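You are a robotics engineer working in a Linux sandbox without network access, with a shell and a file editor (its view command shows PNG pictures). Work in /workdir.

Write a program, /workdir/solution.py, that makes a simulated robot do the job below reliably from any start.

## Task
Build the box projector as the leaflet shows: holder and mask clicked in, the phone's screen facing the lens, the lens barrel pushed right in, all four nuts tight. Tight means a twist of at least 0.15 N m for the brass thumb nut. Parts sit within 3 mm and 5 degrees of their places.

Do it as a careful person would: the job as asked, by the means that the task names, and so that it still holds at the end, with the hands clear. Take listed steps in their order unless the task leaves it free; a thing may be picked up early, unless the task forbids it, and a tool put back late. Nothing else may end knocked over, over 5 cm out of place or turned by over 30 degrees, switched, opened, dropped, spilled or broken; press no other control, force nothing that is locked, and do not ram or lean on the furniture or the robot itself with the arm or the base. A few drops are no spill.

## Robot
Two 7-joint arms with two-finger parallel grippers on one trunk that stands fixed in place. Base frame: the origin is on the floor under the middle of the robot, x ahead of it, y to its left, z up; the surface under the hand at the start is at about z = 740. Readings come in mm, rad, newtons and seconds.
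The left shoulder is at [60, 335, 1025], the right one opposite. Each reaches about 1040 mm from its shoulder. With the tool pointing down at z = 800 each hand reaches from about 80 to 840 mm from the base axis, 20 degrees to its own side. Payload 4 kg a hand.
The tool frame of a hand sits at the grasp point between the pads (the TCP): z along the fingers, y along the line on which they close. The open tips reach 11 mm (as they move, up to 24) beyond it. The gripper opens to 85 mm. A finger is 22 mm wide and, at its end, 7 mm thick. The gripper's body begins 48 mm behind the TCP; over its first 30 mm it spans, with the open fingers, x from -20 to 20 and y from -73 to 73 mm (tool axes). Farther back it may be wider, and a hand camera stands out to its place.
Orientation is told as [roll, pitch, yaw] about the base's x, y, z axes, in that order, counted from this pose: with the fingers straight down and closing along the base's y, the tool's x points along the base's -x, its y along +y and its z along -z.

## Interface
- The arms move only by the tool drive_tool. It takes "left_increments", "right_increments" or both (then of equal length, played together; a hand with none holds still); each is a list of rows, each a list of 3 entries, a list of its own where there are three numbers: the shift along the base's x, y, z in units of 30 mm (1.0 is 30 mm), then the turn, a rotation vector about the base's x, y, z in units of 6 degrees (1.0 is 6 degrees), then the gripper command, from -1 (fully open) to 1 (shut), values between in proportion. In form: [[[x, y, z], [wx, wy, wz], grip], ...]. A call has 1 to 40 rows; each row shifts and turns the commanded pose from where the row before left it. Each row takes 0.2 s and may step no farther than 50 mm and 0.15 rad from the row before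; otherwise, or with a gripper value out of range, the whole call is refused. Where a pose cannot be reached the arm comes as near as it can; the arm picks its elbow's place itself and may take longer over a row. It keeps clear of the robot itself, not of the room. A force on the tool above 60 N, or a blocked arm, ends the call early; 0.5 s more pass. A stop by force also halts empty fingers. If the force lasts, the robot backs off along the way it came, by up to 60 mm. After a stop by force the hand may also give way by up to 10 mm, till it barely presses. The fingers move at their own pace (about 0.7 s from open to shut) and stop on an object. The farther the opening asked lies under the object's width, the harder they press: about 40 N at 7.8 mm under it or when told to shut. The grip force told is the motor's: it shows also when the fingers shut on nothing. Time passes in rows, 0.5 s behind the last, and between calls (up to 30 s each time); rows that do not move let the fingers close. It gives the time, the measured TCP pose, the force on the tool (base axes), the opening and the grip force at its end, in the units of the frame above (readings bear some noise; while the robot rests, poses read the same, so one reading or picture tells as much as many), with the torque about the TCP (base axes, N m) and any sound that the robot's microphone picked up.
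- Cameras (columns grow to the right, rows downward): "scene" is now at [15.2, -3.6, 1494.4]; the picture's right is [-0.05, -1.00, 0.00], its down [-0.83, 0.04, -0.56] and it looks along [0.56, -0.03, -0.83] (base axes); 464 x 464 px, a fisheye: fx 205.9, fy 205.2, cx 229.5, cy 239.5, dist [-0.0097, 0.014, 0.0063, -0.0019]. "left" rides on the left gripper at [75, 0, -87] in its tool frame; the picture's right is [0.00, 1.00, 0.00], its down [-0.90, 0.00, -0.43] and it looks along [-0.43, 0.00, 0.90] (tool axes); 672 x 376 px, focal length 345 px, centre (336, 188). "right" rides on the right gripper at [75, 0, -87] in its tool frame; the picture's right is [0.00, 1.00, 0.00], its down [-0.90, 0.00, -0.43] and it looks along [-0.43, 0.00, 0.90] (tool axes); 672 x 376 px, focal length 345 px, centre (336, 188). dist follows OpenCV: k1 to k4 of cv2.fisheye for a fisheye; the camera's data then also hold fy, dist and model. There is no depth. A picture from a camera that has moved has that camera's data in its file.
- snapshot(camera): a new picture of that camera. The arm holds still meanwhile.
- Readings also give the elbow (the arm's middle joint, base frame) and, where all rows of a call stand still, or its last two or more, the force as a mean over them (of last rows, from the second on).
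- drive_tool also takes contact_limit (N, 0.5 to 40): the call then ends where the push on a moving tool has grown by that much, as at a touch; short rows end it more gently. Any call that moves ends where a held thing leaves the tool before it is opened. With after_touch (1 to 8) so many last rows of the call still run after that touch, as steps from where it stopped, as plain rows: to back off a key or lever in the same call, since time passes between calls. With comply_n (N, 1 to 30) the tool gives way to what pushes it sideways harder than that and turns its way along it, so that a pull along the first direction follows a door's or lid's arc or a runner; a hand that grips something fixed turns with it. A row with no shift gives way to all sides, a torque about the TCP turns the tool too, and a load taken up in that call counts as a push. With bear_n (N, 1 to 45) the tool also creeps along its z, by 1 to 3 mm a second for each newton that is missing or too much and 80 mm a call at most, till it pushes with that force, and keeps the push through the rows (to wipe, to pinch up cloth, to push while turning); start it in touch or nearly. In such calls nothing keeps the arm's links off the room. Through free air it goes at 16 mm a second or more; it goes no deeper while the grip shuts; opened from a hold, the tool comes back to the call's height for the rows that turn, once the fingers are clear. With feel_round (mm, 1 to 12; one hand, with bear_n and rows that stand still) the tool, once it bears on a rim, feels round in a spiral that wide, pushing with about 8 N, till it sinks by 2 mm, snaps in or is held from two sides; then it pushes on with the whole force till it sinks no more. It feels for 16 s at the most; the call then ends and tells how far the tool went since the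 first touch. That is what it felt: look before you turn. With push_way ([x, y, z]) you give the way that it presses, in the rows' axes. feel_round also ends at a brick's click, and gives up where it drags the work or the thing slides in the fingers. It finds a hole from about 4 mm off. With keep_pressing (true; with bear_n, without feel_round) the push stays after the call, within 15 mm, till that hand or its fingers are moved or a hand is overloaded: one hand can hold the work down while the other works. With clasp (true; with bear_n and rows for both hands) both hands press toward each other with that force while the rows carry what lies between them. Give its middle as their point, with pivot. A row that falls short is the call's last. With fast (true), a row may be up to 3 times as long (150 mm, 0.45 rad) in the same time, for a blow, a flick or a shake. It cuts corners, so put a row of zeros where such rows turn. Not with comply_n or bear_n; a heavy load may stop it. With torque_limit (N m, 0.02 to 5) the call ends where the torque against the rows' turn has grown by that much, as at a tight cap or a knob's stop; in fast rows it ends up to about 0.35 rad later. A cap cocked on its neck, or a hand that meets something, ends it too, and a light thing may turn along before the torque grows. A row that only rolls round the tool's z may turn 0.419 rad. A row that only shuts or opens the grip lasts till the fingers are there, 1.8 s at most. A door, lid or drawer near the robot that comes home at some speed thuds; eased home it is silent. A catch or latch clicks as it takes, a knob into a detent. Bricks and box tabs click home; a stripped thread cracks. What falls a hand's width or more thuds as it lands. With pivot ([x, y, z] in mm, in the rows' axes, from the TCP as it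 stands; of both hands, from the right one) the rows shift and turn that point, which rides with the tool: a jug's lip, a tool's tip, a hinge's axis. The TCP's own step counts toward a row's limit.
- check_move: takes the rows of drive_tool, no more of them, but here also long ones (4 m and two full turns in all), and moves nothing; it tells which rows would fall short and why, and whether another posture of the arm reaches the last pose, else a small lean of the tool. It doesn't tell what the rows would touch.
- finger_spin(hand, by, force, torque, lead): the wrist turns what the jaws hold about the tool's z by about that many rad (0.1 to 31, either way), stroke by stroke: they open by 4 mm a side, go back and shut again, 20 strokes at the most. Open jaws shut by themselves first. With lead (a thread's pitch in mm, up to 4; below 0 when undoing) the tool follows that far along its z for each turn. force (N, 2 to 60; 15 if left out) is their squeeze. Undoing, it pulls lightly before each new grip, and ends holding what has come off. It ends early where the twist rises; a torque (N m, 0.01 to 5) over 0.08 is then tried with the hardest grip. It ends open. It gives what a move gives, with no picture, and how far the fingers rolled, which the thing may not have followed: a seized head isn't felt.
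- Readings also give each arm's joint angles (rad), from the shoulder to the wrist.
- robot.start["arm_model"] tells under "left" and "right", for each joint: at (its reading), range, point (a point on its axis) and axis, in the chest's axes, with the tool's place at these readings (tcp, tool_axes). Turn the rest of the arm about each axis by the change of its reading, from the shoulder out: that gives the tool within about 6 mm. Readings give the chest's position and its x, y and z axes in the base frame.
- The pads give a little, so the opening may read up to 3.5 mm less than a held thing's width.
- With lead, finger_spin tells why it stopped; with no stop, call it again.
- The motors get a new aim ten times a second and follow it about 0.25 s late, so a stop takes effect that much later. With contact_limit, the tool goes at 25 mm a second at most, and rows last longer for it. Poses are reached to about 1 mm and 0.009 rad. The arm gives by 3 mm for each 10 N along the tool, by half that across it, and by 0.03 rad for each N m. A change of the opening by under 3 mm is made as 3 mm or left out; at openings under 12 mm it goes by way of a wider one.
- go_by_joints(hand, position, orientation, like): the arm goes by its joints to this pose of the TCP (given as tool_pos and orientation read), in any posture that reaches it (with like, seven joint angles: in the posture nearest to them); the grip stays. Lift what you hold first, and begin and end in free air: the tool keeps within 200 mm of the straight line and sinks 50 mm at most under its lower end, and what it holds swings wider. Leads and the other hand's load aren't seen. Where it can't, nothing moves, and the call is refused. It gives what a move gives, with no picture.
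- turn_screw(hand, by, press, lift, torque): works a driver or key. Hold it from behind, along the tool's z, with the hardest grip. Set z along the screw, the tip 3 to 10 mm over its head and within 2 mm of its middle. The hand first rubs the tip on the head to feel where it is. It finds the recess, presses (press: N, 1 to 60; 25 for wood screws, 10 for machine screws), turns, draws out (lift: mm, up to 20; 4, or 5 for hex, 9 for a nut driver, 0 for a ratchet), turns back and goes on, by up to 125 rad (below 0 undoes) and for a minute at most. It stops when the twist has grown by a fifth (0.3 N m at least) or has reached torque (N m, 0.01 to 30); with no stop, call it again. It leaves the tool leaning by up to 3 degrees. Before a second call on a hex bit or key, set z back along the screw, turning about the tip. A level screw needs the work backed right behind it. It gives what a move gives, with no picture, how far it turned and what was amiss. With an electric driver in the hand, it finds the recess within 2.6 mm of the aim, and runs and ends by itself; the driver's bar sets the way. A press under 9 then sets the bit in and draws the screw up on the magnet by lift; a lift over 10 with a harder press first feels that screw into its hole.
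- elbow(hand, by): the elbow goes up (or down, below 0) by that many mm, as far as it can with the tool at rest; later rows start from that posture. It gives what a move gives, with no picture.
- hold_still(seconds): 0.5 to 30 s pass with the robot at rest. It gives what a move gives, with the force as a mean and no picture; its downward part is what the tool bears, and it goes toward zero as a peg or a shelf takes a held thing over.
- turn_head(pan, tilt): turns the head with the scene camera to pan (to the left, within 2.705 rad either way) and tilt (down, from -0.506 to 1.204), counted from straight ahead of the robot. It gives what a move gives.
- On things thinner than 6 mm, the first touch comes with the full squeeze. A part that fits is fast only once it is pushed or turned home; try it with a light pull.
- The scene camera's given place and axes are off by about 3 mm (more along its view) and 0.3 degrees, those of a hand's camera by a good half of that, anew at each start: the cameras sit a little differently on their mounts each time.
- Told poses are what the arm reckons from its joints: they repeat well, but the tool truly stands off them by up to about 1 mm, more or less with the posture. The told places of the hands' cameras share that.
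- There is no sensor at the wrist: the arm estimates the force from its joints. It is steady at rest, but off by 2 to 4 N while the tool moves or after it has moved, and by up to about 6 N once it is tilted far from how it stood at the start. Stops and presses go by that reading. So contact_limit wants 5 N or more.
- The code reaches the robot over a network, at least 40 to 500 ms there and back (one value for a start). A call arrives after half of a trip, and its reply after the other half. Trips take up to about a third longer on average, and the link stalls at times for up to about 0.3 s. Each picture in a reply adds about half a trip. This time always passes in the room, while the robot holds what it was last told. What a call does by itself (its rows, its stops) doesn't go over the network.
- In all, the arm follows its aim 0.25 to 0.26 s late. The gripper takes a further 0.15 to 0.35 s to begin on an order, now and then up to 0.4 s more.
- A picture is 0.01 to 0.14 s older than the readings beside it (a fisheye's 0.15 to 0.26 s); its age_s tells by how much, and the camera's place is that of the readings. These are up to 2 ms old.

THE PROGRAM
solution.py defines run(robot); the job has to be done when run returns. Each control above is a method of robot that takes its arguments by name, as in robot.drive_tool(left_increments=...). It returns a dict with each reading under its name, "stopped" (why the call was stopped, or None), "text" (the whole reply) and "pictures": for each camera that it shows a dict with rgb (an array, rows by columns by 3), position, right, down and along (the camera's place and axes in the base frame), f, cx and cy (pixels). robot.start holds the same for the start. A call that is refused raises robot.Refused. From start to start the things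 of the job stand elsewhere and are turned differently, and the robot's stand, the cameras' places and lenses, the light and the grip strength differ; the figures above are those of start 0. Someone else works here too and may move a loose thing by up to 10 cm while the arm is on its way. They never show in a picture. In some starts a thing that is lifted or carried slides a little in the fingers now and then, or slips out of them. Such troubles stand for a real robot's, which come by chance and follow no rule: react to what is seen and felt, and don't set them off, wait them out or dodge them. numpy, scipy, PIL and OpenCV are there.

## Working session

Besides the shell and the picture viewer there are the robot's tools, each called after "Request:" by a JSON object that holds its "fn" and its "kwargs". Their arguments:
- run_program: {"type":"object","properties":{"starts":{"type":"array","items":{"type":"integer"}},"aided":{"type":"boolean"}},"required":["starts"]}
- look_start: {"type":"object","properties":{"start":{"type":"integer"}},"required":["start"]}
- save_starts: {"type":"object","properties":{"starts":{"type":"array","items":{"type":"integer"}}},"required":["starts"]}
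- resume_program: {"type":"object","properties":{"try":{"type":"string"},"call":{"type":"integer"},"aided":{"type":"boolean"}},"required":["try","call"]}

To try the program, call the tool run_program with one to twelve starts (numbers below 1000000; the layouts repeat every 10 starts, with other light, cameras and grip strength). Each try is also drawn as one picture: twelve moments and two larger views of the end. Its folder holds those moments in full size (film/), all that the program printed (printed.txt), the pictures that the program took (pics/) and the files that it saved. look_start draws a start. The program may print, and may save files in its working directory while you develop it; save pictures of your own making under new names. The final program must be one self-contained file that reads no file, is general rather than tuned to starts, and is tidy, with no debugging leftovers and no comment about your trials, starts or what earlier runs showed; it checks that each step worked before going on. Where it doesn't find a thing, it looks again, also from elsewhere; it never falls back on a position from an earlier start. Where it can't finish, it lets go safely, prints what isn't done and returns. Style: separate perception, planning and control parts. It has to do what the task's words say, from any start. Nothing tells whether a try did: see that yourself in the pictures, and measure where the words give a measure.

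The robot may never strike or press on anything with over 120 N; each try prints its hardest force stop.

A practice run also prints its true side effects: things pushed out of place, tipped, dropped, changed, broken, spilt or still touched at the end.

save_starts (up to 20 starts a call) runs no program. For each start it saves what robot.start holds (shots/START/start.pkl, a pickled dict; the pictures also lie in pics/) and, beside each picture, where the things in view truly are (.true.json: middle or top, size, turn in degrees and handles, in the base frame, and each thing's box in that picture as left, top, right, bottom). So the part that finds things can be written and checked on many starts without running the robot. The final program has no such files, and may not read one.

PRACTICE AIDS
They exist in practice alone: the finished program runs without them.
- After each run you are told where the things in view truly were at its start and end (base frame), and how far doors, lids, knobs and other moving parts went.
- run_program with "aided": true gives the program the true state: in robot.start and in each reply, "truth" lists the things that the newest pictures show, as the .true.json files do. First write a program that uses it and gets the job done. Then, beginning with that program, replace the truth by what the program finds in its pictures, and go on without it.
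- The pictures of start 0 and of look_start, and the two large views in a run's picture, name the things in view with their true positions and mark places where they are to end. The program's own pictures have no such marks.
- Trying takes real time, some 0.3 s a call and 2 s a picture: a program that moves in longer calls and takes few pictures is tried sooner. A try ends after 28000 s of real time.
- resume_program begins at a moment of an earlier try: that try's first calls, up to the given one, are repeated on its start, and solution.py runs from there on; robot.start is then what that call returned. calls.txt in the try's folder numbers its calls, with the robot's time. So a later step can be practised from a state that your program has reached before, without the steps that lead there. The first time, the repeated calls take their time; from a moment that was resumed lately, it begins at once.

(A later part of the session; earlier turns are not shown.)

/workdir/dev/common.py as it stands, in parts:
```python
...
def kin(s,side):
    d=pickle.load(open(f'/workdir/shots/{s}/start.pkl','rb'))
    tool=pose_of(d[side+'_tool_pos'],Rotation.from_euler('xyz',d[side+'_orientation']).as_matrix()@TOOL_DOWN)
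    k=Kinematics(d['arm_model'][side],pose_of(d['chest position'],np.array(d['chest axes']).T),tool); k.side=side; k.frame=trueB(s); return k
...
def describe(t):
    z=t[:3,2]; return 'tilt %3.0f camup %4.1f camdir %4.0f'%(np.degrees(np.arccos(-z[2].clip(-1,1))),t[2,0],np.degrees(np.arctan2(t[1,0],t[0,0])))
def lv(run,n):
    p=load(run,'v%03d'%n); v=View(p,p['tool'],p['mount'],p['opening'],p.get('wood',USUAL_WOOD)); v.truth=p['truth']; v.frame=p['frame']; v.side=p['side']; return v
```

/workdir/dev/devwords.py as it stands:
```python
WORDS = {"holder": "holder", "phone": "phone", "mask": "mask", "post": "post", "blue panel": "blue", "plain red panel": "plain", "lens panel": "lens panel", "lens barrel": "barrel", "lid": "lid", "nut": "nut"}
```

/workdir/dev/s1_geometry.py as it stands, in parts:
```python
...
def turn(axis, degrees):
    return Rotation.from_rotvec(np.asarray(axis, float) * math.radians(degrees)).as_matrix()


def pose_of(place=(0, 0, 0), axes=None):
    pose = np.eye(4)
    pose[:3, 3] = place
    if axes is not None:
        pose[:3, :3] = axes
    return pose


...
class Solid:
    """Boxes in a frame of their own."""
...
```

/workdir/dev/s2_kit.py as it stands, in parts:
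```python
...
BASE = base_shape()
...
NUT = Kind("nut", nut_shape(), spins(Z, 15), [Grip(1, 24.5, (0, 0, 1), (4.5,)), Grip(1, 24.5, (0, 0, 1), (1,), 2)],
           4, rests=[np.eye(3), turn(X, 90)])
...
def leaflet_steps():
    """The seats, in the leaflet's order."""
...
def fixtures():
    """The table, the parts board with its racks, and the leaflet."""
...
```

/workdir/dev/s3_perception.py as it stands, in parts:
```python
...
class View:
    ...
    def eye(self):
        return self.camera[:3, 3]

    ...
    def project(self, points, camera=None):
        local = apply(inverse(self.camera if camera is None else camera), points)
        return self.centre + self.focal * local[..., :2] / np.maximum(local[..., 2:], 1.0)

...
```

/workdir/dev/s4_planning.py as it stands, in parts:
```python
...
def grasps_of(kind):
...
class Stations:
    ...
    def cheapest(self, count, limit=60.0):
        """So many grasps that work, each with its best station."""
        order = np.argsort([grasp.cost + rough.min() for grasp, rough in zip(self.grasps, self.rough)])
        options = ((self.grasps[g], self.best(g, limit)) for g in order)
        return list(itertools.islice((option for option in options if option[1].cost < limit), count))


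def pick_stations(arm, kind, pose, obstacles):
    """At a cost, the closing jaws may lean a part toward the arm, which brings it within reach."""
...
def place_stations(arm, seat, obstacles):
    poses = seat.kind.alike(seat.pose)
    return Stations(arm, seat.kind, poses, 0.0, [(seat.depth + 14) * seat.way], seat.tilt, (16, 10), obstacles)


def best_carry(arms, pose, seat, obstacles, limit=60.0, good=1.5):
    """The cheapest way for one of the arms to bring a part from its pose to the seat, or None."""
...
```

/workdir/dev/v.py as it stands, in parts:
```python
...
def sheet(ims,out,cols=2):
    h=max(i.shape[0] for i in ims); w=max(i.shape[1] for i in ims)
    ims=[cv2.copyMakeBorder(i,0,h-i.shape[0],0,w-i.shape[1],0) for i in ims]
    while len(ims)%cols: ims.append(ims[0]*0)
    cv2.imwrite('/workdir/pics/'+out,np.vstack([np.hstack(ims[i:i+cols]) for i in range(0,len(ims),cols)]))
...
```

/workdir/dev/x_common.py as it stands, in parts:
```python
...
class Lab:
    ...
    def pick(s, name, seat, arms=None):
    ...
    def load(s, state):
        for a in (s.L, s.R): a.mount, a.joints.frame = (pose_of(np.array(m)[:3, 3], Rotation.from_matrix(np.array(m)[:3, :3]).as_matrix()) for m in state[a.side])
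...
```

```bash
cd /workdir/dev; for s in 131 140 134; do echo == $s; ./lg 019 $s | grep -v 'climbed\|fits' | grep -A22 -m1 'DROP [a-z]' | grep 'DROP\|look\|detected\|TROUB\|rack' | cut -c1-170 | sed 's/np.float64//g' | head -12;  ./lg 019 $s | grep 'detected holder\|detected phone\|DROP' | head -8| cut -c1-150; done; echo; ./lg 019 136 141 211 | grep -v '\. \|climbed\|anchor' | cut -c1-250| sed 's/np.float64//g'; ./lg 019 136 141 211 | grep -i 'heard' | sed 's/ q \[[^]]*\]//'| cut -c1-200
```

```text
== 131
[79 208 410 54] DROP holder lift [-43.03 107.2 120.21]
[81 211 411 54] TROUBLE the holder is not in the fingers
[87 221 417 54] . look l v022
[90 226 420 54] . look l v023
[93 229 423 54] . look l v024
[96 233 426 54] . look l v025
[99 244 431 54] . look l v026
[99 244 465 66] detected holder [-39.51 124.78 2.99] [0.71 -0. 0.7] q 0.68 1376
[99 244 475 70] TROUBLE no way to bring a holder to its place
[103 272 489 70] . look r v027
[106 276 491 70] . look r v028
[0 0 0 1] DROPS {3: 'hover', 0: 'lift', 11: 'mid'}
[66 156 252 29] detected holder [-31.03 156.46 3.89] [-0. -0. 1.] q 0.89 2355
[79 208 410 54] DROP holder lift [-43.03 107.2 120.21]
[99 244 465 66] detected holder [-39.51 124.78 2.99] [0.71 -0. 0.7] q 0.68 1376
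[131 320 542 81] detected holder [-39.35 125.25 2.33] [0.71 0. 0.71] q 0.79 909
[163 393 610 96] detected holder [-39.27 125.17 2.35] [0.71 0. 0.71] q 0.81 910
[195 466 673 111] detected holder [-39.27 125.04 2.12] [0.71 0.01 0.71] q 0.81 905
[227 538 728 122] detected holder [-39.29 125.29 2.11] [0.71 0. 0.71] q 0.81 900
== 140
[79 210 467 78] DROP holder mid [-71.85 103.95 138.98]
[81 212 469 78] TROUBLE the holder is not in the fingers
[87 224 475 78] . look l v023
[90 228 478 78] . look l v024
[93 231 480 78] . look l v025
[96 235 483 78] . look l v026
[99 245 488 78] . look l v027
[99 245 513 87] detected holder [-70.17 120.78 3.74] [-0.84 0. 0.54] q 0.70 1304
[99 245 529 99] TROUBLE no way to bring a holder to its place
[103 278 545 99] . look r v028
[106 281 548 99] . look r v029
[0 0 0 2] DROPS {10: 'lift', 0: 'mid', 5: 'lift'}
[66 157 318 42] detected holder [-74.73 149.46 4.76] [-0. 0.01 1.] q 0.73 2286
[79 210 467 78] DROP holder mid [-71.85 103.95 138.98]
[99 245 513 87] detected holder [-70.17 120.78 3.74] [-0.84 0. 0.54] q 0.70 1304
[131 325 609 126] detected holder [-70.24 120.23 2.74] [-0.84 -0. 0.54] q 0.58 990
[163 413 683 150] detected holder [-70.12 120.44 2.25] [-0.84 -0. 0.54] q 0.58 990
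[195 492 753 169] detected holder [-70.36 120.69 1.58] [-0.84 -0. 0.54] q 0.65 982
[227 570 829 193] detected holder [-70.04 120.75 1.59] [-0.84 -0. 0.53] q 0.60 983
== 134
[79 217 482 75] DROP holder hover [-61.14 -0.25 129.87]
[81 220 484 75] TROUBLE the holder is not in the fingers
[87 228 488 75] . look l v023
[90 232 491 75] . look l v024
[93 235 494 76] . look l v025
[96 239 497 76] . look l v026
[99 249 502 76] . look l v027
[99 249 522 83] detected holder [-83.19 18.45 12.43] [-1. -0. 0.] q 0.92 980
[104 270 539 88] . look l v028
[0 0 0 1] DROPS {9: 'hover', 0: 'hover', 1: 'lift'}
[66 159 189 26] detected holder [-35.81 181.04 3.09] [-0. 0. 1.] q 0.91 2201
[79 217 482 75] DROP holder hover [-61.14 -0.25 129.87]
[99 249 522 83] detected holder [-83.19 18.45 12.43] [-1. -0. 0.] q 0.92 980
[186 462 698 100] DROP phone lift [95. 141.09 119.2]
[207 502 736 111] detected phone [95.03 104.97 -1.65] [-0.98 -0.01 0.22] q 0.80 774
[238 575 790 122] detected phone [95.48 104.78 -1.77] [-0.98 -0.01 0.21] q 0.78 622
[270 645 850 133] detected phone [95.7 104.91 -1.22] [-0.98 0. 0.21] q 0.86 622

[141 325 385 58] DROP mask hover [12.09 0.18 154.67]
[143 328 388 58] TROUBLE the mask is not in the fingers
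[161 358 433 63] fits [([12.0, 0.0, 40.0], (0.63)), ([12.0, 0.0, 40.0], (0.63)), ([12.0, 0.0, 31.0], (0.52)), ([12.0, 0.0, 31.0], (0.52)), ([12.0, 0.0, 38.0], (0.37)), ([366.0, -68.0, 34.0], np.float6
[167 383 471 70] approach mask [0.22 -0.41 0.06 -0.09 0.03 -0.01] q 0.92 247 TRUE-fit [-0.1 0.2 -6.6] yaw -90.0 tilt 0
[182 414 502 73] sight mask slid [2.04 -2.08 -0.06 -0.41 -0.28 -1.17] off [0.48 -2.65 -0.69 -0.32 -0.13 -1.37] q 0.53 411 TRUE-fit [4.8 2.7 0.5] yaw 179.0 tilt 90
[196 453 533 74] sight mask slid [-0.09 -3.69 -3.62 1.27 -0.1 0.07] off [-0.19 -3.47 120.66 1.3 -0.17 0.02] q 0.67 488 TRUE-fit [0.2 0.5 8.3] yaw 90.0 tilt 179
[202 464 542 74] slide to 3 at [-0.4 0.29 2.81 0.35 0.16 0.02] F [-0.4, -0.5, 0.5]
[203 467 547 74] slide to -17.4 at [-0.6 0.49 -0.29 0.35 0.16 0.02] F [-0.9, 0.3, 2.0]
[206 468 552 75] sight mask slid [0.12 0.04 0.05 -0.4 -0.39 0.05] off [-0.37 0.44 -0.23 0.05 -0.2 0.01] q 0.74 324 TRUE-fit [-0.6 0.6 8.2] yaw 90.0 tilt 180
[142 326 386 58] . drive r [610.6, -6.5, 964.4] F [-1.4, 0.3, 0.4] T [-0.11, -0.19, 0.07] o 18.8 ['heard: thud']
```

```bash
cd /workdir/dev; ./lg 019 134 186 210 | grep look; cat > t_q.py <<'E'
from common import *
import sys
ims=[]
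for a in sys.argv[1:]:
    run,n,x,y=a.split(':'); v=lv('019_start'+run if '_' not in run else run,int(n))
    c=v.project(np.array([float(x),float(y),0])); s=3; w,h=660,440
    M=np.array([[s,0,w/2-s*c[0]],[0,s,h/2-s*c[1]]]); ims.append(cv2.warpAffine(v.rgb[...,::-1].copy(),M,(w,h),flags=cv2.INTER_CUBIC))
sheet(ims,'v.png',2)
E
n=$(./lg 019 134 186 210 | grep look | head -1 | sed 's/.*v0*//'); OMP_NUM_THREADS=1 python t_q.py 131:24:-40:125 131:25:-40:125 140:25:-70:120 140:26:-70:120 134:$((n+2)):95:105 134:$((n+3)):95:105
```

```text
[195 480 708 100] . look r v042
[198 484 710 100] . look r v043
[201 487 713 100] . look r v044
[204 491 715 100] . look r v045
[207 502 723 100] . look r v046
[210 527 750 113] . look r v047
```

View /workdir/pics/v.png

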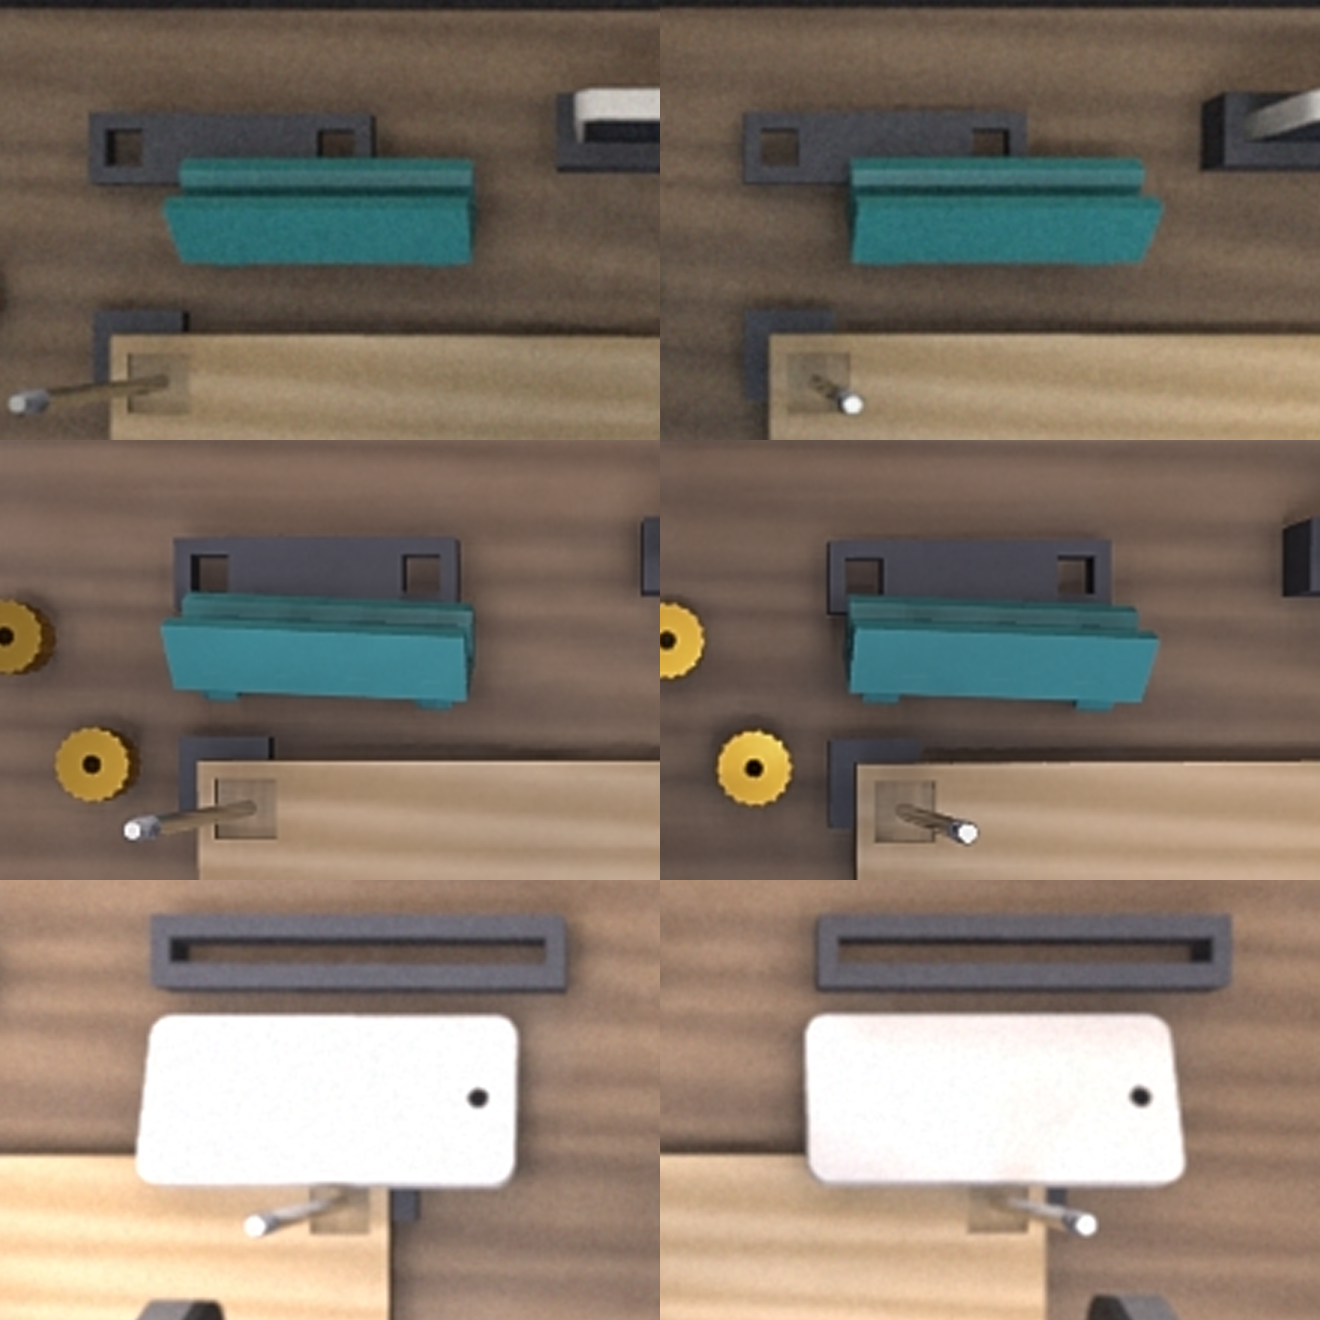

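```bash
cd /workdir/dev; cat s1_geometry.py
```

```text
"""Builds the box projector with two arms. Lengths are mm, poses are 4 x 4 matrices."""
import collections
import contextlib
import dataclasses
import functools
import itertools
import math
import re
from dataclasses import dataclass, field

import cv2
import numpy as np
from scipy import ndimage
from scipy.spatial.distance import cdist
from scipy.spatial.transform import Rotation

# ======================================================================================
# Geometry
# ======================================================================================

X, Y, Z = np.eye(3)
TOOL_DOWN = np.diag([-1.0, 1.0, -1.0])


class Trouble(Exception):
    """A step did not work."""


class Gone(Trouble):
    """A part is not where it was, on the table or in the fingers."""


def unit(v):
    return v / np.maximum(np.linalg.norm(v, axis=-1, keepdims=True), 1e-9)


def turn(axis, degrees):
    return Rotation.from_rotvec(np.asarray(axis, float) * math.radians(degrees)).as_matrix()


def pose_of(place=(0, 0, 0), axes=None):
    pose = np.eye(4)
    pose[:3, 3] = place
    if axes is not None:
        pose[:3, :3] = axes
    return pose


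def inverse(pose):
    return pose_of(-pose[:3, :3].T @ pose[:3, 3], pose[:3, :3].T)


def apply(pose, points):
    return np.asarray(points, float) @ pose[:3, :3].T + pose[:3, 3]


def shifted(pose, shift):
    return pose_of(pose[:3, 3] + shift, pose[:3, :3])


def turned(pose, rotation, about=None):
    """The pose turned in the room about a point (its own origin if none is given)."""
    about = pose[:3, 3] if about is None else about
    return pose_of(about + rotation @ (pose[:3, 3] - about), rotation @ pose[:3, :3])


def nudged(pose, change, axes=np.eye(3)):
    """The pose after a shift (mm) and a turn (degrees) that are given along the axes."""
    rotation = Rotation.from_rotvec(axes @ np.radians(change[3:])).as_matrix()
    return pose_of(pose[:3, 3] + axes @ change[:3], rotation @ pose[:3, :3])


def difference(pose, start):
    """The shift (mm) and turn (degrees) that lead from start to pose."""
    rotation = Rotation.from_matrix(pose[:3, :3] @ start[:3, :3].T).as_rotvec()
    return np.r_[pose[:3, 3] - start[:3, 3], np.degrees(rotation)]


def apart(a, b):
    change = difference(a, b)
    return np.linalg.norm(change[:3]), np.linalg.norm(change[3:])


def between(start, end, step=10.0, angle=5.0):
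    """Poses along the straight way from start (left out) to end."""
    change = difference(end, start)
    count = max(1, math.ceil(max(np.linalg.norm(change[:3]) / step, np.linalg.norm(change[3:]) / angle)))
    changes = np.arange(1, count + 1)[:, None] / count * change
    poses = np.tile(start, (count, 1, 1))
    poses[:, :3, 3] += changes[:, :3]
    poses[:, :3, :3] = Rotation.from_rotvec(np.radians(changes[:, 3:])).as_matrix() @ start[:3, :3]
    return list(poses)


def along(poses, step=10.0, angle=5.0):
    """Poses along the straight ways from one pose to the next."""
    return np.array([poses[0], *(p for a, b in zip(poses, poses[1:]) for p in between(a, b, step, angle))])


def tool_axes(yaw, tilt):
    """Fingers down, then tilted about the closing line (camera upward) and turned about z."""
    return turn(Z, yaw) @ turn(Y, tilt) @ TOOL_DOWN


def box(x, y, z):
    """A box from three ranges; a single number stands for a width about zero."""
    return np.array([(-r / 2, r / 2) if np.isscalar(r) else sorted(r) for r in (x, y, z)], float).T


def outline(corners, step=2.5):
    """Points and directions along a closed line."""
    corners = np.asarray(corners, float)
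    pieces = []
    for a, b in zip(corners, np.roll(corners, -1, axis=0)):
        count = max(1, round(np.linalg.norm(b - a) / step))
        share = (np.arange(count)[:, None] + 0.5) / count
        pieces.append(np.c_[a + share * (b - a), np.tile(unit(b - a), (count, 1))])
    return np.vstack(pieces)


def rectangle(x, y, z, step=2.5):
    (x0, y0, _), (x1, y1, _) = box(x, y, 0)
    return outline([(x0, y0, z), (x1, y0, z), (x1, y1, z), (x0, y1, z)], step)


def circle(centre, diameter, axis=2):
    count = int(np.clip(diameter * 1.5, 16, 64))
    angle = np.arange(count) * 2 * np.pi / count
    u, v = np.eye(3)[(axis + 1) % 3], np.eye(3)[(axis + 2) % 3]
    cos, sin = np.cos(angle)[:, None], np.sin(angle)[:, None]
    return np.c_[centre + diameter / 2 * (cos * u + sin * v), cos * v - sin * u]


def sharp_edges(boxes, step=2.5):
    """Points and directions along those edges of the boxes that are edges of their union."""
    boxes = np.array(boxes)
    found = []
    for corners, w in itertools.product(boxes, range(3)):
        u, v = (w + 1) % 3, (w + 2) % 3
        length = corners[1, w] - corners[0, w]
        count = max(1, round(length / step))
        for i, j in itertools.product((0, 1), repeat=2):
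            points = np.zeros((count, 3))
            points[:, w] = corners[0, w] + (np.arange(count) + 0.5) * length / count
            points[:, u], points[:, v] = corners[i, u], corners[j, v]
            filled = 0
            for du, dv in itertools.product((-0.05, 0.05), repeat=2):
                probe = (points + du * np.eye(3)[u] + dv * np.eye(3)[v])[:, None]
                filled += ((probe > boxes[:, 0]) & (probe < boxes[:, 1])).all(2).any(1)
            found.append(np.c_[points, np.tile(np.eye(3)[w], (count, 1))][filled == 1])
    return np.vstack(found)


def faces(boxes, step=7.0):
    """Points and outward normals on the faces of the boxes."""
    found = []
    for corners, w, side in itertools.product(boxes, range(3), (0, 1)):
        counts = np.maximum(np.round((corners[1] - corners[0]) / step), 1).astype(int)
        counts[w] = 1
        shares = (np.indices(counts).reshape(3, -1).T + 0.5) / counts
        shares[:, w] = side
        found.append(np.c_[corners[0] + shares * (corners[1] - corners[0]), np.tile(np.eye(3)[w] * (2 * side - 1), (len(shares), 1))])
    return np.vstack(found)


def disc_boxes(diameter, height):
    """Boxes that fill most of a cylinder about z."""
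    return [box(diameter * math.cos(a), diameter * math.sin(a), height) for a in np.radians([15, 35, 55, 75])]


def corners_of(boxes):
    picks = np.array(list(itertools.product((0, 1), repeat=3)))
    return np.asarray(boxes)[:, picks, np.arange(3)].reshape(-1, 3)


def parting(offsets, axes, halves, other_halves):
    """The gaps of pairs of boxes along the turned boxes' axes and across pairs of edges."""
    own = axes.transpose(0, 2, 1)
    crossed = np.cross(np.eye(3)[None, :, None], own[:, None]).reshape(-1, 9, 3)
    lines = np.concatenate([own, crossed], 1)
    length = np.linalg.norm(lines, axis=2)
    gap = (np.abs(lines @ offsets[..., None]) - np.abs(lines) @ other_halves[..., None]
           - np.abs(lines @ axes) @ halves[..., None])[..., 0]
    return np.where(length > 0.01, gap / np.maximum(length, 0.01), -np.inf).max(1)


class Solid:
    """Boxes in a frame of their own."""

    def __init__(self, boxes, pose):
        self.boxes = np.array(boxes)
        self.pose = pose
        self.back = inverse(pose)
        self.centres = self.boxes.mean(1)
        self.halves = (self.boxes[:, 1] - self.boxes[:, 0]) / 2
        low, high = self.boxes[:, 0].min(0), self.boxes[:, 1].max(0)
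        self.middle, self.extent = (low + high) / 2, (high - low) / 2

    def corners(self, pose=np.eye(4)):
        return apply(pose @ self.pose, corners_of(self.boxes))

    def gap(self, other, ways, enough=25.0):
        """The least gap to the other solid while this one is carried through the poses; below 0 in overlap."""
        local = other.back @ ways @ self.pose
        axes, places = local[:, :3, :3], local[:, :3, 3]
        rough = np.abs(axes @ self.middle + places - other.middle) - np.abs(axes) @ self.extent - other.extent
        near = rough.max(1) < enough
        if not near.any():
            return enough
        axes, places = axes[near], places[near]
        rows = axes.transpose(0, 2, 1)
        offsets = (self.centres @ rows + places[:, None])[:, :, None] - other.centres
        gaps = (np.abs(offsets) - (self.halves @ np.abs(rows))[:, :, None] - other.halves).max(3)
        k, m, n = np.nonzero(gaps < enough)
        if len(k) == 0:
            return enough
        finer = parting(offsets[k, m, n], axes[k], self.halves[m], other.halves[n])
        return min(enough, np.maximum(gaps[k, m, n], finer).min())

    def entries(self, eye, rays, slack=0.0):
        """How many times its own length each ray runs from the eye until it meets the solid; infinite if it misses."""
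        eye = apply(self.back, eye)
        rays = self.back[:3, :3] @ rays.T
        rays[np.abs(rays) < 1e-6] = 1e-6
        a = (self.boxes[:, 0] + slack - eye).T[:, :, None] / rays[:, None]
        b = (self.boxes[:, 1] - slack - eye).T[:, :, None] / rays[:, None]
        enter, leave = np.minimum(a, b).max(0), np.maximum(a, b).min(0)
        return np.where((enter < leave) & (leave > 0), enter, np.inf).min(0)

    def hides(self, points, eye, slack=0.3):
        """Which of the points cannot be seen from the eye."""
        return self.entries(eye, points - eye, slack) < 1


# The gripper, in the tool frame.

CAMERA_AT = np.array([75.0, 0.0, -87.0])
CAMERA_ALONG = np.array([-0.43, 0.0, 0.903])
FULL_OPENING = 85.0


def tip_reach(opening):
    """How far the tips stand beyond the TCP; they swing forward as they shut."""
    return math.sqrt(57.5 ** 2 - (opening / 2 - 5.7) ** 2) - 33.0


@functools.cache
def finger_boxes(opening):
    tip, half = tip_reach(opening), opening / 2
    boxes = []
    for side in (-1, 1):
        for width, inner, outer, rear, front in ((22, 0, 7.5, 39, 0), (27, 1, 14, 48, 26), (27, 3, 22, 54, 33),
                                                 (27, 10, 32, 60, 41)):
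            boxes.append(box(width, (side * (half + inner), side * (half + outer)), (tip - rear, tip - front)))
        for share in np.linspace(0, 1, 5):
            y, z = 13.2 + share * (half - 5.7), -77.5 + share * (tip + 33)
            boxes.append(box(39, (side * (y - 7), side * (y + 7)), (z - 7, z + 7)))
    return boxes


def hand_boxes(opening):
    knuckles = max(opening / 2 + 31, 62)
    return finger_boxes(opening) + [
        box(28, 2 * knuckles, (-92, tip_reach(opening) - 58)), box(44, 90, (-80, -62)),
        box(76, 60, (-150, -80)), box(60, 86, (-150, -80)), box(92, 70, (-340, -150)), box(70, 92, (-340, -150)),
        box((64, 100), 48, (-116, -80)), box((30, 70), 12, (-125, -100)), box((30, 74), 100, (-195, -148))]
```

```bash
cd /workdir/dev; cat t_p.py; sed -n 1,40p t_e.py; python - <<'E'
import pickle
d=pickle.load(open('/workdir/dev/dropped.pkl','rb')); print(type(d),len(d)); 
k=list(d)[0] if isinstance(d,dict) else 0
print(k, type(d[k]))
E
```

```text
"""plans for the dropped poses, in a realistic state of the build"""
from common import *
import common,glob,sys,time
K={k.name:k for k in KINDS}
if not os.path.exists('dropped.pkl'):
    rng=np.random.default_rng(0); out=[]
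    for f in sorted(glob.glob('/workdir/runs/017_start*/drop*.pkl')):
        d=pickle.load(open(f,'rb')); run=f.split('/')[-2]; kind=K[d['kind']]; vs=[lv(run,n) for n in d['views']]
        ps=detect(kind,1,vs,[Solid(BASE.boxes,np.eye(4)),*fixtures()],[Solid(K[k].shape.boxes,p) for k,p in d['parts']],d['area'],[],rng)
        if ps: out.append((int(run[-1]),d['views'][0],kind.name,ps[0]))
    pickle.dump(out,open('dropped.pkl','wb'))
def state(s,kind,pose):
    steps=leaflet_steps(); i=[k for k,st in enumerate(steps) if st.kind is kind][0]
    obs=[Solid(BASE.boxes,np.eye(4)),*fixtures()]; parts=[Solid(st.kind.shape.boxes,st.pose) for st in steps[:i]]
    later={st.kind.name for st in steps[i:]}
    loose=[Solid(K[k].shape.boxes,p) for k,p in pickle.load(open('found%d.pkl'%s,'rb')) if k in later and (k!=kind.name or (kind is BLUE and p[1,3]>150))]
    return steps[i],obs+parts+loose,min([Solid(kind.shape.boxes,pose).gap(o,np.eye(4)[None]) for o in parts] or [9])
if __name__=='__main__':
  for s,n,name,pose in pickle.load(open('dropped.pkl','rb')):
    if len(sys.argv)>1 and name not in sys.argv[1].split(',') and '%d:%d'%(s,n) not in sys.argv[1].split(','): continue
    kind=K[name]; arms=[kin(s,'left'),kin(s,'right')]; seat,obs,g=state(s,kind,pose)
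    if g<-3: obs=[o for o in obs[:5]]+[o for o in obs[5:] if Solid(kind.shape.boxes,pose).gap(o,np.eye(4)[None])>-3]
    t0=time.time(); c=best_carry(arms,pose,seat,obs) or plan_regrasp(arms,pose,seat,obs); t1=time.time(); how='direct' if c and c.seat is seat else 'rest'
    if c is None: c=plan_handover(arms,pose,seat,obs); how='handover'
    npk=[len(pick_stations(a,kind,pose,obs).cheapest(16)) for a in arms] if c is None else ''
    print('%d:%d'%(s,n),name,pose[:3,3].round(),pose[2,:3].round(1),'(clash)' if g<-3 else '',(how,c.arm.side,round(c.cost,1),c.grasp.width,describe(c.pick.laden[0])[:8]) if c else 'NONE picks %s'%npk,'%.1f %.1fs'%(t1-t0,time.time()-t1),flush=True)
from common import *
import common,glob,sys,time
from devwords import WORDS
common.note=lambda *a:print(*a) if os.environ.get('V') else None
rng=np.random.default_rng(0)
K={k.name:k for k in KINDS}
ims=[]
for f in sorted(glob.glob('/workdir/runs/017_start*/drop*.pkl')):
    d=pickle.load(open(f,'rb')); run=f.split('/')[-2]; tag='%s:%d'%(run[-1],d['views'][0])
    if d['kind'] not in sys.argv[1].split(',') and tag not in sys.argv[1].split(','): continue
    kind=K[d['kind']]; vs=[lv(run,n) for n in d['views']]
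    ground=[Solid(BASE.boxes,np.eye(4)),*fixtures()]
    things=[Solid(K[k].shape.boxes,p) for k,p in d['parts']]
    t0=time.time(); out=detect(kind,1,vs,ground,things,d['area'],[],rng); dt=time.time()-t0
    ts=[(apply(inverse(v.frame),t['centre']),t['tilt']) for v in vs for t in (v.truth or []) if WORDS[kind.name] in t['name'] and (kind.name!='phone' or 'holder' not in t['name'])]
    if out:
        p=out[0]; q=settle(kind,p,vs,ground+things)
        t=min(ts,key=lambda t:np.linalg.norm(t[0]-p[:3,3])) if ts else (np.zeros(3),0)
        print(tag,kind.name,p[:3,3].round(),'err',(p[:3,3]-t[0]).round(1),'tilt',round(np.degrees(np.arccos(np.clip(p[2,2],-1,1)))),t[1],'q %.2f'%q.quality,q.count,'%.1fs'%dt,flush=True)
    else:
        p=pose_of(d['near']*(1,1,0)); print(tag,kind.name,'NONE','%.1fs'%dt,flush=True)
    v=max(vs,key=lambda v:len(visible_edges(kind.shape,p,v,ground+things)[0])-np.linalg.norm(v.project(p[:3,3])-(336,150))/10)
    try: im=zoom(kind.shape,p,v,300,220)
    except Exception: im=np.zeros((220,300,3),np.uint8)
    cv2.putText(im,tag+('' if out else ' NONE'),(3,14),0,.5,(0,255,255),1); ims.append(im)
sheet(ims,sys.argv[2] if len(sys.argv)>2 else 'v.png',5)
<class 'list'> 65
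0 <class 'tuple'>
```

```bash
cd /workdir/dev; ./lg 019 135 775 | grep -v '\] \. \|climbed\|anchor\|fits\|watch' | cut -c1-190| sed 's/np.float64//g' | head -60; echo; ./lg 019 137 | grep -A400 'TROUBLE the nut is no longer' | grep -v '\] \. \|climbed\|anchor\|fits\|watch' | cut -c1-190 | head -24; ./lg 019 137 | grep -B12 'TROUBLE the nut is no longer' | grep -v '\] \. '| cut -c1-190; for s in 141 130; do ./lg 019 $s | grep 'HOME phone'; done
```

```text
[775 1636 2535 147] DROP nut lift [-218.16 -104.55 94.]
[777 1638 2536 147] TROUBLE the nut is not in the fingers
[796 1675 2558 149] detected nut [-217.83 -138.38 -14.32] [-0. -0. -1.] q 0.81 430
[796 1675 2565 156] CARRY nut right [-217.83 -138.38 -14.32] -> [146.73 -150. 128.15] cost 15.8 24.5 onward
[803 1705 2578 157] approach nut [-3.41 4.66 0.04 -0.06 -0.03 -0.02] q 0.82 86 TRUE-fit [4.2 -6.3 0.3] yaw -4.0 tilt 180
[806 1709 2581 157] approach nut [-3.52 4.65 -0.39 -0.19 -0.05 -0.07] q 0.86 172 TRUE-fit [4.3 -6.3 0.7] yaw -4.0 tilt 180
[810 1717 2585 157] TROUBLE no free way for the arm
[818 1736 2604 164] TROUBLE no way to bring a nut to its place
[850 1795 2642 170] detected nut [-215.53 -142.36 -14.17] [0. -0. -1.] q 0.80 269
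[850 1795 2652 180] CARRY nut right [-215.53 -142.36 -14.17] -> [146.73 -150. 128.15] cost 14.4 24.5 onward
[857 1827 2666 180] approach nut [-3.56 4.24 0.02 0.14 0.04 0.09] q 0.78 86 TRUE-fit [4.1 -4.9 0.1] yaw -4.0 tilt 180
[860 1831 2668 180] approach nut [-3.56 4.27 -0.13 0.17 0.12 0.12] q 0.85 172 TRUE-fit [4.1 -4.9 0.3] yaw -4.0 tilt 180
[864 1840 2674 181] TROUBLE no free way for the arm
[872 1858 2696 190] CARRY nut right [-215.8 -142.52 -14.4] -> [146.73 -150. 128.15] cost 14.8 24.5 onward
[877 1874 2703 190] approach nut [-0.17 0.24 0.17 0.06 -0.08 0.01] q 0.86 86 TRUE-fit [4. -5.7 0.2] yaw -4.0 tilt 180
[880 1878 2706 190] approach nut [-0.21 0.34 -0.16 -0.01 -0.14 -0.09] q 0.85 172 TRUE-fit [4. -5.8 0.6] yaw -4.0 tilt 180
[884 1885 2712 191] TROUBLE no free way for the arm
[892 1903 2733 198] CARRY nut right [-216.76 -141.67 -14.78] -> [146.73 -150. 128.15] cost 16.0 24.5 onward
[897 1918 2741 198] approach nut [1.13 -0.78 0.13 0.01 -0. 0.01] q 0.83 86 TRUE-fit [3.6 -4.5 0.6] yaw -5.0 tilt 180
[900 1922 2744 198] approach nut [0.85 -0.84 -0.27 -0.03 -0.02 -0.09] q 0.78 172 TRUE-fit [3.9 -4.5 1.] yaw -5.0 tilt 180
[904 1929 2748 199] TROUBLE no free way for the arm
[912 1946 2767 205] TROUBLE no way to bring a nut to its place
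[944 2006 2816 212] detected nut [-214.15 -145.61 -15.59] [0. 0. 1.] q 0.82 266
[944 2006 2818 214] CARRY nut left [-214.15 -145.61 -15.59] -> [-98. -70. 88.] cost 3.5 24.5 
[949 2023 2827 214] approach nut [0.14 0.52 -0.83 -0.52 0.26 -0.04] q 0.75 81 TRUE-fit [0. -1.9 2.4] yaw -5.0 tilt 180
[952 2027 2831 214] approach nut [0.27 0.49 -1.31 -0.6 0.28 0.02] q 0.63 124 TRUE-fit [-0.1 -1.9 2.9] yaw -5.0 tilt 180
[963 2046 2849 215] sight nut slid [-0.49 -1.41 -3.8 -21.91 5.79 0.11] off [-0.69 -1.59 29.85 -21.83 5.92 -0.14] q 0.61 160 TRUE-fit [0.7 -0.4 6.1] yaw 7.0 tilt 179
[967 2050 2855 216] sight nut slid [-0.12 -0.49 -0.73 -3.66 0.86 -0.01] off [0.27 -0.02 9.94 -3.68 0.72 0.15] q 0.57 141 TRUE-fit [-0.3 -2. 7.1] yaw 9.0 tilt 157
[971 2054 2860 217] sight nut slid [-0.01 0.06 -0.69 -0.18 -0.04 0.] off [0.01 -0.04 10.36 -0.13 0.02 0.13] q 0.51 139 TRUE-fit [-0. -3. 7.6] yaw 9.0 tilt 153
[971 2054 2860 217] TROUBLE the nut sits askew in the fingers
[982 2082 2884 218] CARRY nut left [-214.27 -146.44 -16.84] -> [-98. -70. 88.] cost 4.5 24.5 
[987 2091 2890 218] approach nut [0.48 0.88 0.06 -0.2 0.16 0.03] q 0.76 62 TRUE-fit [-0.2 -2.4 2.8] yaw -8.0 tilt 180
[990 2095 2894 218] approach nut [0.39 0.79 -0.16 -0.31 0.25 0.05] q 0.65 124 TRUE-fit [-0.1 -2.3 3.] yaw -8.0 tilt 180
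[1001 2114 2919 219] sight nut slid [-0.28 -1.2 -1.4 9.79 -2.64 0.02] off [-0.28 -1.19 31.94 9.42 -2.72 0.2] q 0.58 135 TRUE-fit [0.3 -0.8 4.1] yaw 4.0 tilt 180
[1005 2118 2927 219] sight nut slid [0.02 0.31 0.4 -0.26 0.19 -0.] off [0.07 0.13 11.63 -0.26 0.15 -0.04] q 0.54 137 TRUE-fit [0.9 -0.1 3.4] yaw 4.0 tilt 170
[1005 2118 2927 219] TROUBLE the nut sits askew in the fingers
[1016 2145 2968 221] CARRY nut left [-214.38 -145.51 -15.66] -> [-98. -70. 88.] cost 3.6 24.5 
[1021 2153 2974 221] approach nut [0.37 1.61 -0.74 -0.55 0.28 0.23] q 0.72 81 TRUE-fit [1. -2.1 2.4] yaw -10.0 tilt 180
[1024 2157 2979 221] approach nut [0.58 1.4 -1.6 -0.68 0.46 0.06] q 0.60 120 TRUE-fit [0.8 -1.9 3.3] yaw -10.0 tilt 180
[1035 2177 3008 223] sight nut slid [-0.05 -0.17 -0.12 0.83 -0.5 -0.] off [0. 0.32 32.48 1. -0.46 -0.33] q 0.54 130 TRUE-fit [-0. -1.3 3.5] yaw 2.0 tilt 179
[1039 2182 3016 223] sight nut slid [-0.37 -1.09 -1.7 0.35 0.06 0.] off [-0.15 -1.06 9.27 0.77 0.09 0.19] q 0.62 133 TRUE-fit [0.2 -0.9 4.7] yaw 2.0 tilt 180
[1041 2186 3021 224] slide to -1.5999999999999996 at [-0.17 0.44 1.29 -0.1 0.15 0.19] F [-2.0, -1.0, 0.0]
[1044 2187 3029 224] sight nut slid [-0.19 -0.18 -0.16 -2.42 0.48 0.] off [-0.29 0.24 1.13 -2.56 0.48 0.19] q 0.61 129 TRUE-fit [0.3 -0.2 4.9] yaw 2.0 tilt 179
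[1048 2192 3038 225] HOME nut [-0.51 -0.86 0.28 -0.28 0.08 -0.] q 0.23 163 TRUE-fit [-0. -1. 76.] yaw 2.0 tilt 179
[1052 2204 3049 225] END real 3048.7337186336517

[869 1907 2889 210] TROUBLE the nut is no longer in its place
[887 1941 2930 215] detected nut [-145.73 23.22 -5.37] [-0. -0. 1.] q 0.82 412
[887 1941 2947 232] TROUBLE no way to bring a nut to its place
[919 2023 3030 240] detected nut [-145.89 23.09 -6.03] [-0. 0. 1.] q 0.83 441
[919 2023 3047 257] TROUBLE no way to bring a nut to its place
[951 2106 3126 265] detected nut [-145.85 23.3 -6.78] [-0. 0. 1.] q 0.79 442
[951 2106 3147 285] TROUBLE no way to bring a nut to its place
[983 2193 3221 294] detected nut [-145.97 23.16 -6.85] [-0. 0. 1.] q 0.86 442
[983 2193 3242 314] TROUBLE no way to bring a nut to its place
[1015 2281 3312 323] detected nut [-145.92 23.19 -6.78] [-0. 0. 1.] q 0.86 442
[1015 2281 3332 343] TROUBLE no way to bring a nut to its place
[1047 2368 3407 351] detected nut [-145.79 23.2 -6.79] [0. 0. 1.] q 0.80 441
[1047 2368 3428 372] TROUBLE no way to bring a nut to its place
[1079 2457 3500 382] detected nut [-145.75 23.07 -6.5] [0. 0.01 1.] q 0.85 444
[1079 2457 3523 403] TROUBLE no way to bring a nut to its place
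[1111 2546 3593 411] detected nut [-145.83 23.22 -6.27] [0. 0.01 1.] q 0.78 444
[1111 2546 3615 432] TROUBLE no way to bring a nut to its place
[1143 2634 3682 439] detected nut [-145.9 23.03 -6.34] [0. 0.01 1.] q 0.74 441
[1143 2634 3702 459] TROUBLE no way to bring a nut to its place
[1175 2719 3768 467] detected nut [-145.77 23.23 -6.64] [0. 0.01 1.] q 0.82 444
[1175 2719 3791 488] TROUBLE no way to bring a nut to its place
[1207 2808 3869 497] detected nut [-145.77 23.1 -6.25] [0. 0. 1.] q 0.82 441
[1207 2808 3891 519] TROUBLE no way to bring a nut to its place
[1208 2843 3912 519] END real 3912.3583495616913
[858 1886 2865 209] CARRY nut left [-146.08 22.96 -5.38] -> [-98. -70. 88.] cost 4.6 24.5 
[866 1902 2885 210] approach nut [0.39 0.37 -0.06 0.01 0.02 0.] q 0.27 14 TRUE-fit [0.7 -0.3 0.4] yaw 140.0 tilt 0
[869 1907 2889 210] approach nut [0.36 0.38 -0.11 0.02 0.04 0.] q 0.27 14 TRUE-fit [0.7 -0.3 0.5] yaw 140.0 tilt 0
[869 1907 2889 210] TROUBLE the nut is no longer in its place
[150 341 605 79] HOME phone [0.73 0.36 0.48 -0.08 0.1 -0.07] q 0.84 426 TRUE-fit [0.8 0.2 0.2] yaw -106.0 tilt 90
[130 334 517 61] HOME phone [0.02 -0.14 0.55 -0.09 0.33 -0.01] q 0.80 398 TRUE-fit [0.9 0.8 -0.4] yaw 44.0 tilt 90
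```

```bash
cd /workdir/dev; cat > t_q.py <<'E'
from t_p import *
arms=[kin(7,'left'),kin(7,'right')]
steps=leaflet_steps()
obs=[Solid(BASE.boxes,np.eye(4)),*fixtures()]+[Solid(st.kind.shape.boxes,st.pose) for st in steps[:16]]
for z in (-5,-5.4,-6.5):
  for yaw in (0,7):
    pose=pose_of((-145.8,23.2,z),turn(Z,yaw))
    t0=time.time(); c=best_carry(arms,pose,steps[16],obs); print(z,yaw,c and (c.arm.side,c.cost,describe(c.pick.laden[0]),describe(c.place.laden[0])),time.time()-t0)
    print([len(pick_stations(a,NUT,pose,obs).cheapest(16)) for a in arms],[len(place_stations(a,steps[16],obs).cheapest(16)) for a in arms])
print(len(grasps_of(NUT)))
E
OMP_NUM_THREADS=1 python t_q.py; ./lg 019 137 800 870 | grep -v '\] \. \|climbed\|anchor\|fits\|watch' | cut -c1-190 | tail -22
```

```text
-5 0 ('left', np.float64(4.069332172931781), 'tilt   0 camup  0.0 camdir    0', 'tilt   0 camup  0.0 camdir   15') 1.2826206684112549
[16, 0] [4, 4]
-5 7 ('left', np.float64(5.328007047868603), 'tilt   0 camup  0.0 camdir    7', 'tilt   0 camup  0.0 camdir   15') 0.44231367111206055
[16, 0] [4, 4]
-5.4 0 ('left', np.float64(4.180909349763497), 'tilt   0 camup  0.0 camdir    0', 'tilt   0 camup  0.0 camdir   15') 0.6387619972229004
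[16, 0] [4, 4]
-5.4 7 ('left', np.float64(5.439597873075741), 'tilt   0 camup  0.0 camdir    7', 'tilt   0 camup  0.0 camdir   15') 0.7255995273590088
[16, 0] [4, 4]
-6.5 0 ('left', np.float64(4.639767413719073), 'tilt   0 camup  0.0 camdir    0', 'tilt   0 camup  0.0 camdir   15') 0.7877707481384277
[14, 0] [4, 4]
-6.5 7 ('left', np.float64(5.898493418162146), 'tilt   0 camup  0.0 camdir    7', 'tilt   0 camup  0.0 camdir   15') 0.8210494518280029
[14, 0] [4, 4]
192
[801 1801 2749 203] approach nut [0.37 -1.84 0.5 -1.01 0.04 -0.99] q 0.80 162 TRUE-fit [0.6 1.8 -0.1] yaw 147.0 tilt 0
[811 1819 2770 204] sight nut slid [0.02 -0.44 -0.89 0.79 -0.03 -0.] off [-0.3 0.99 32.48 0.9 0.11 0.05] q 0.82 139 TRUE-fit [1.3 0. 0.5] yaw 147.0 tilt 1
[815 1823 2775 204] sight nut slid [0.04 0.12 0.14 -0.02 -0.16 -0.] off [-0.24 -0.09 10.84 0.42 -0.02 0.02] q 0.85 136 TRUE-fit [1.2 0.1 0.2] yaw 147.0 tilt 1
[817 1826 2782 204] slide to -1.5999999999999996 at [-0.21 -0.02 5.24 -0.1 -0.07 0.02] F [1.4, -0.9, 1.6]
[820 1828 2787 205] sight nut slid [0.07 -0.3 -0.34 -0.27 -0.07 0.] off [-0.21 -0.14 4.89 -0.36 0.01 -0.02] q 0.84 139 TRUE-fit [1.2 0.1 0.1] yaw 147.0 tilt 0
[824 1832 2794 205] HOME nut [0.16 0.85 -0.95 -0.07 0.25 0.] q 0.11 163 TRUE-fit [2. 1. 75.] yaw 147.0 tilt 2
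[824 1832 2796 207] CARRY nut left [-168.12 97.87 -5.41] -> [98. -70. 88.] cost 3.1 24.5 
[830 1849 2808 207] approach nut [-0.56 0.22 -1.02 -0.14 0.24 -0.07] q 0.89 81 TRUE-fit [23.7 -75.1 1.4] yaw 140.0 tilt 0
[833 1854 2811 207] approach nut [-0.86 0.23 -1.52 -0.22 0.28 -0.02] q 0.87 162 TRUE-fit [24. -75.1 1.9] yaw 140.0 tilt 0
[845 1873 2837 208] sight nut slid [0.21 -0.09 0.94 -0.51 1.54 -0.] off [-0.8 -0.45 34.46 -0.57 1.27 -0.11] q 0.79 101 TRUE-fit [1.8 140.5 -34.5] yaw -38.0 tilt 0
[849 1877 2842 208] sight nut slid [0.29 0. 0.2 0.31 -0.91 -0.] off [0.28 0.23 11.04 0.38 -0.53 -0.09] q 0.68 101 TRUE-fit [0.7 139.8 -11.] yaw -38.0 tilt 0
[851 1881 2849 208] slide to -1.5999999999999996 at [0.02 0.34 5.13 0.16 -0.35 0.3] F [0.9, -0.3, 0.0]
[854 1882 2856 209] sight nut slid [-0.22 -0.13 0.04 -0.17 0.61 -0.] off [-0.28 0.18 5.24 -0.07 0.24 0.2] q 0.82 93 TRUE-fit [1.3 139.8 -5.2] yaw -38.0 tilt 0
[858 1886 2864 209] HOME nut [1.42 0.2 0.18 -0.31 0.16 -0.] q 0.19 164 TRUE-fit [1. 140. 0.] yaw -39.0 tilt 0
[858 1886 2865 209] CARRY nut left [-146.08 22.96 -5.38] -> [-98. -70. 88.] cost 4.6 24.5 
[866 1902 2885 210] approach nut [0.39 0.37 -0.06 0.01 0.02 0.] q 0.27 14 TRUE-fit [0.7 -0.3 0.4] yaw 140.0 tilt 0
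[869 1907 2889 210] approach nut [0.36 0.38 -0.11 0.02 0.04 0.] q 0.27 14 TRUE-fit [0.7 -0.3 0.5] yaw 140.0 tilt 0
[869 1907 2889 210] TROUBLE the nut is no longer in its place
```

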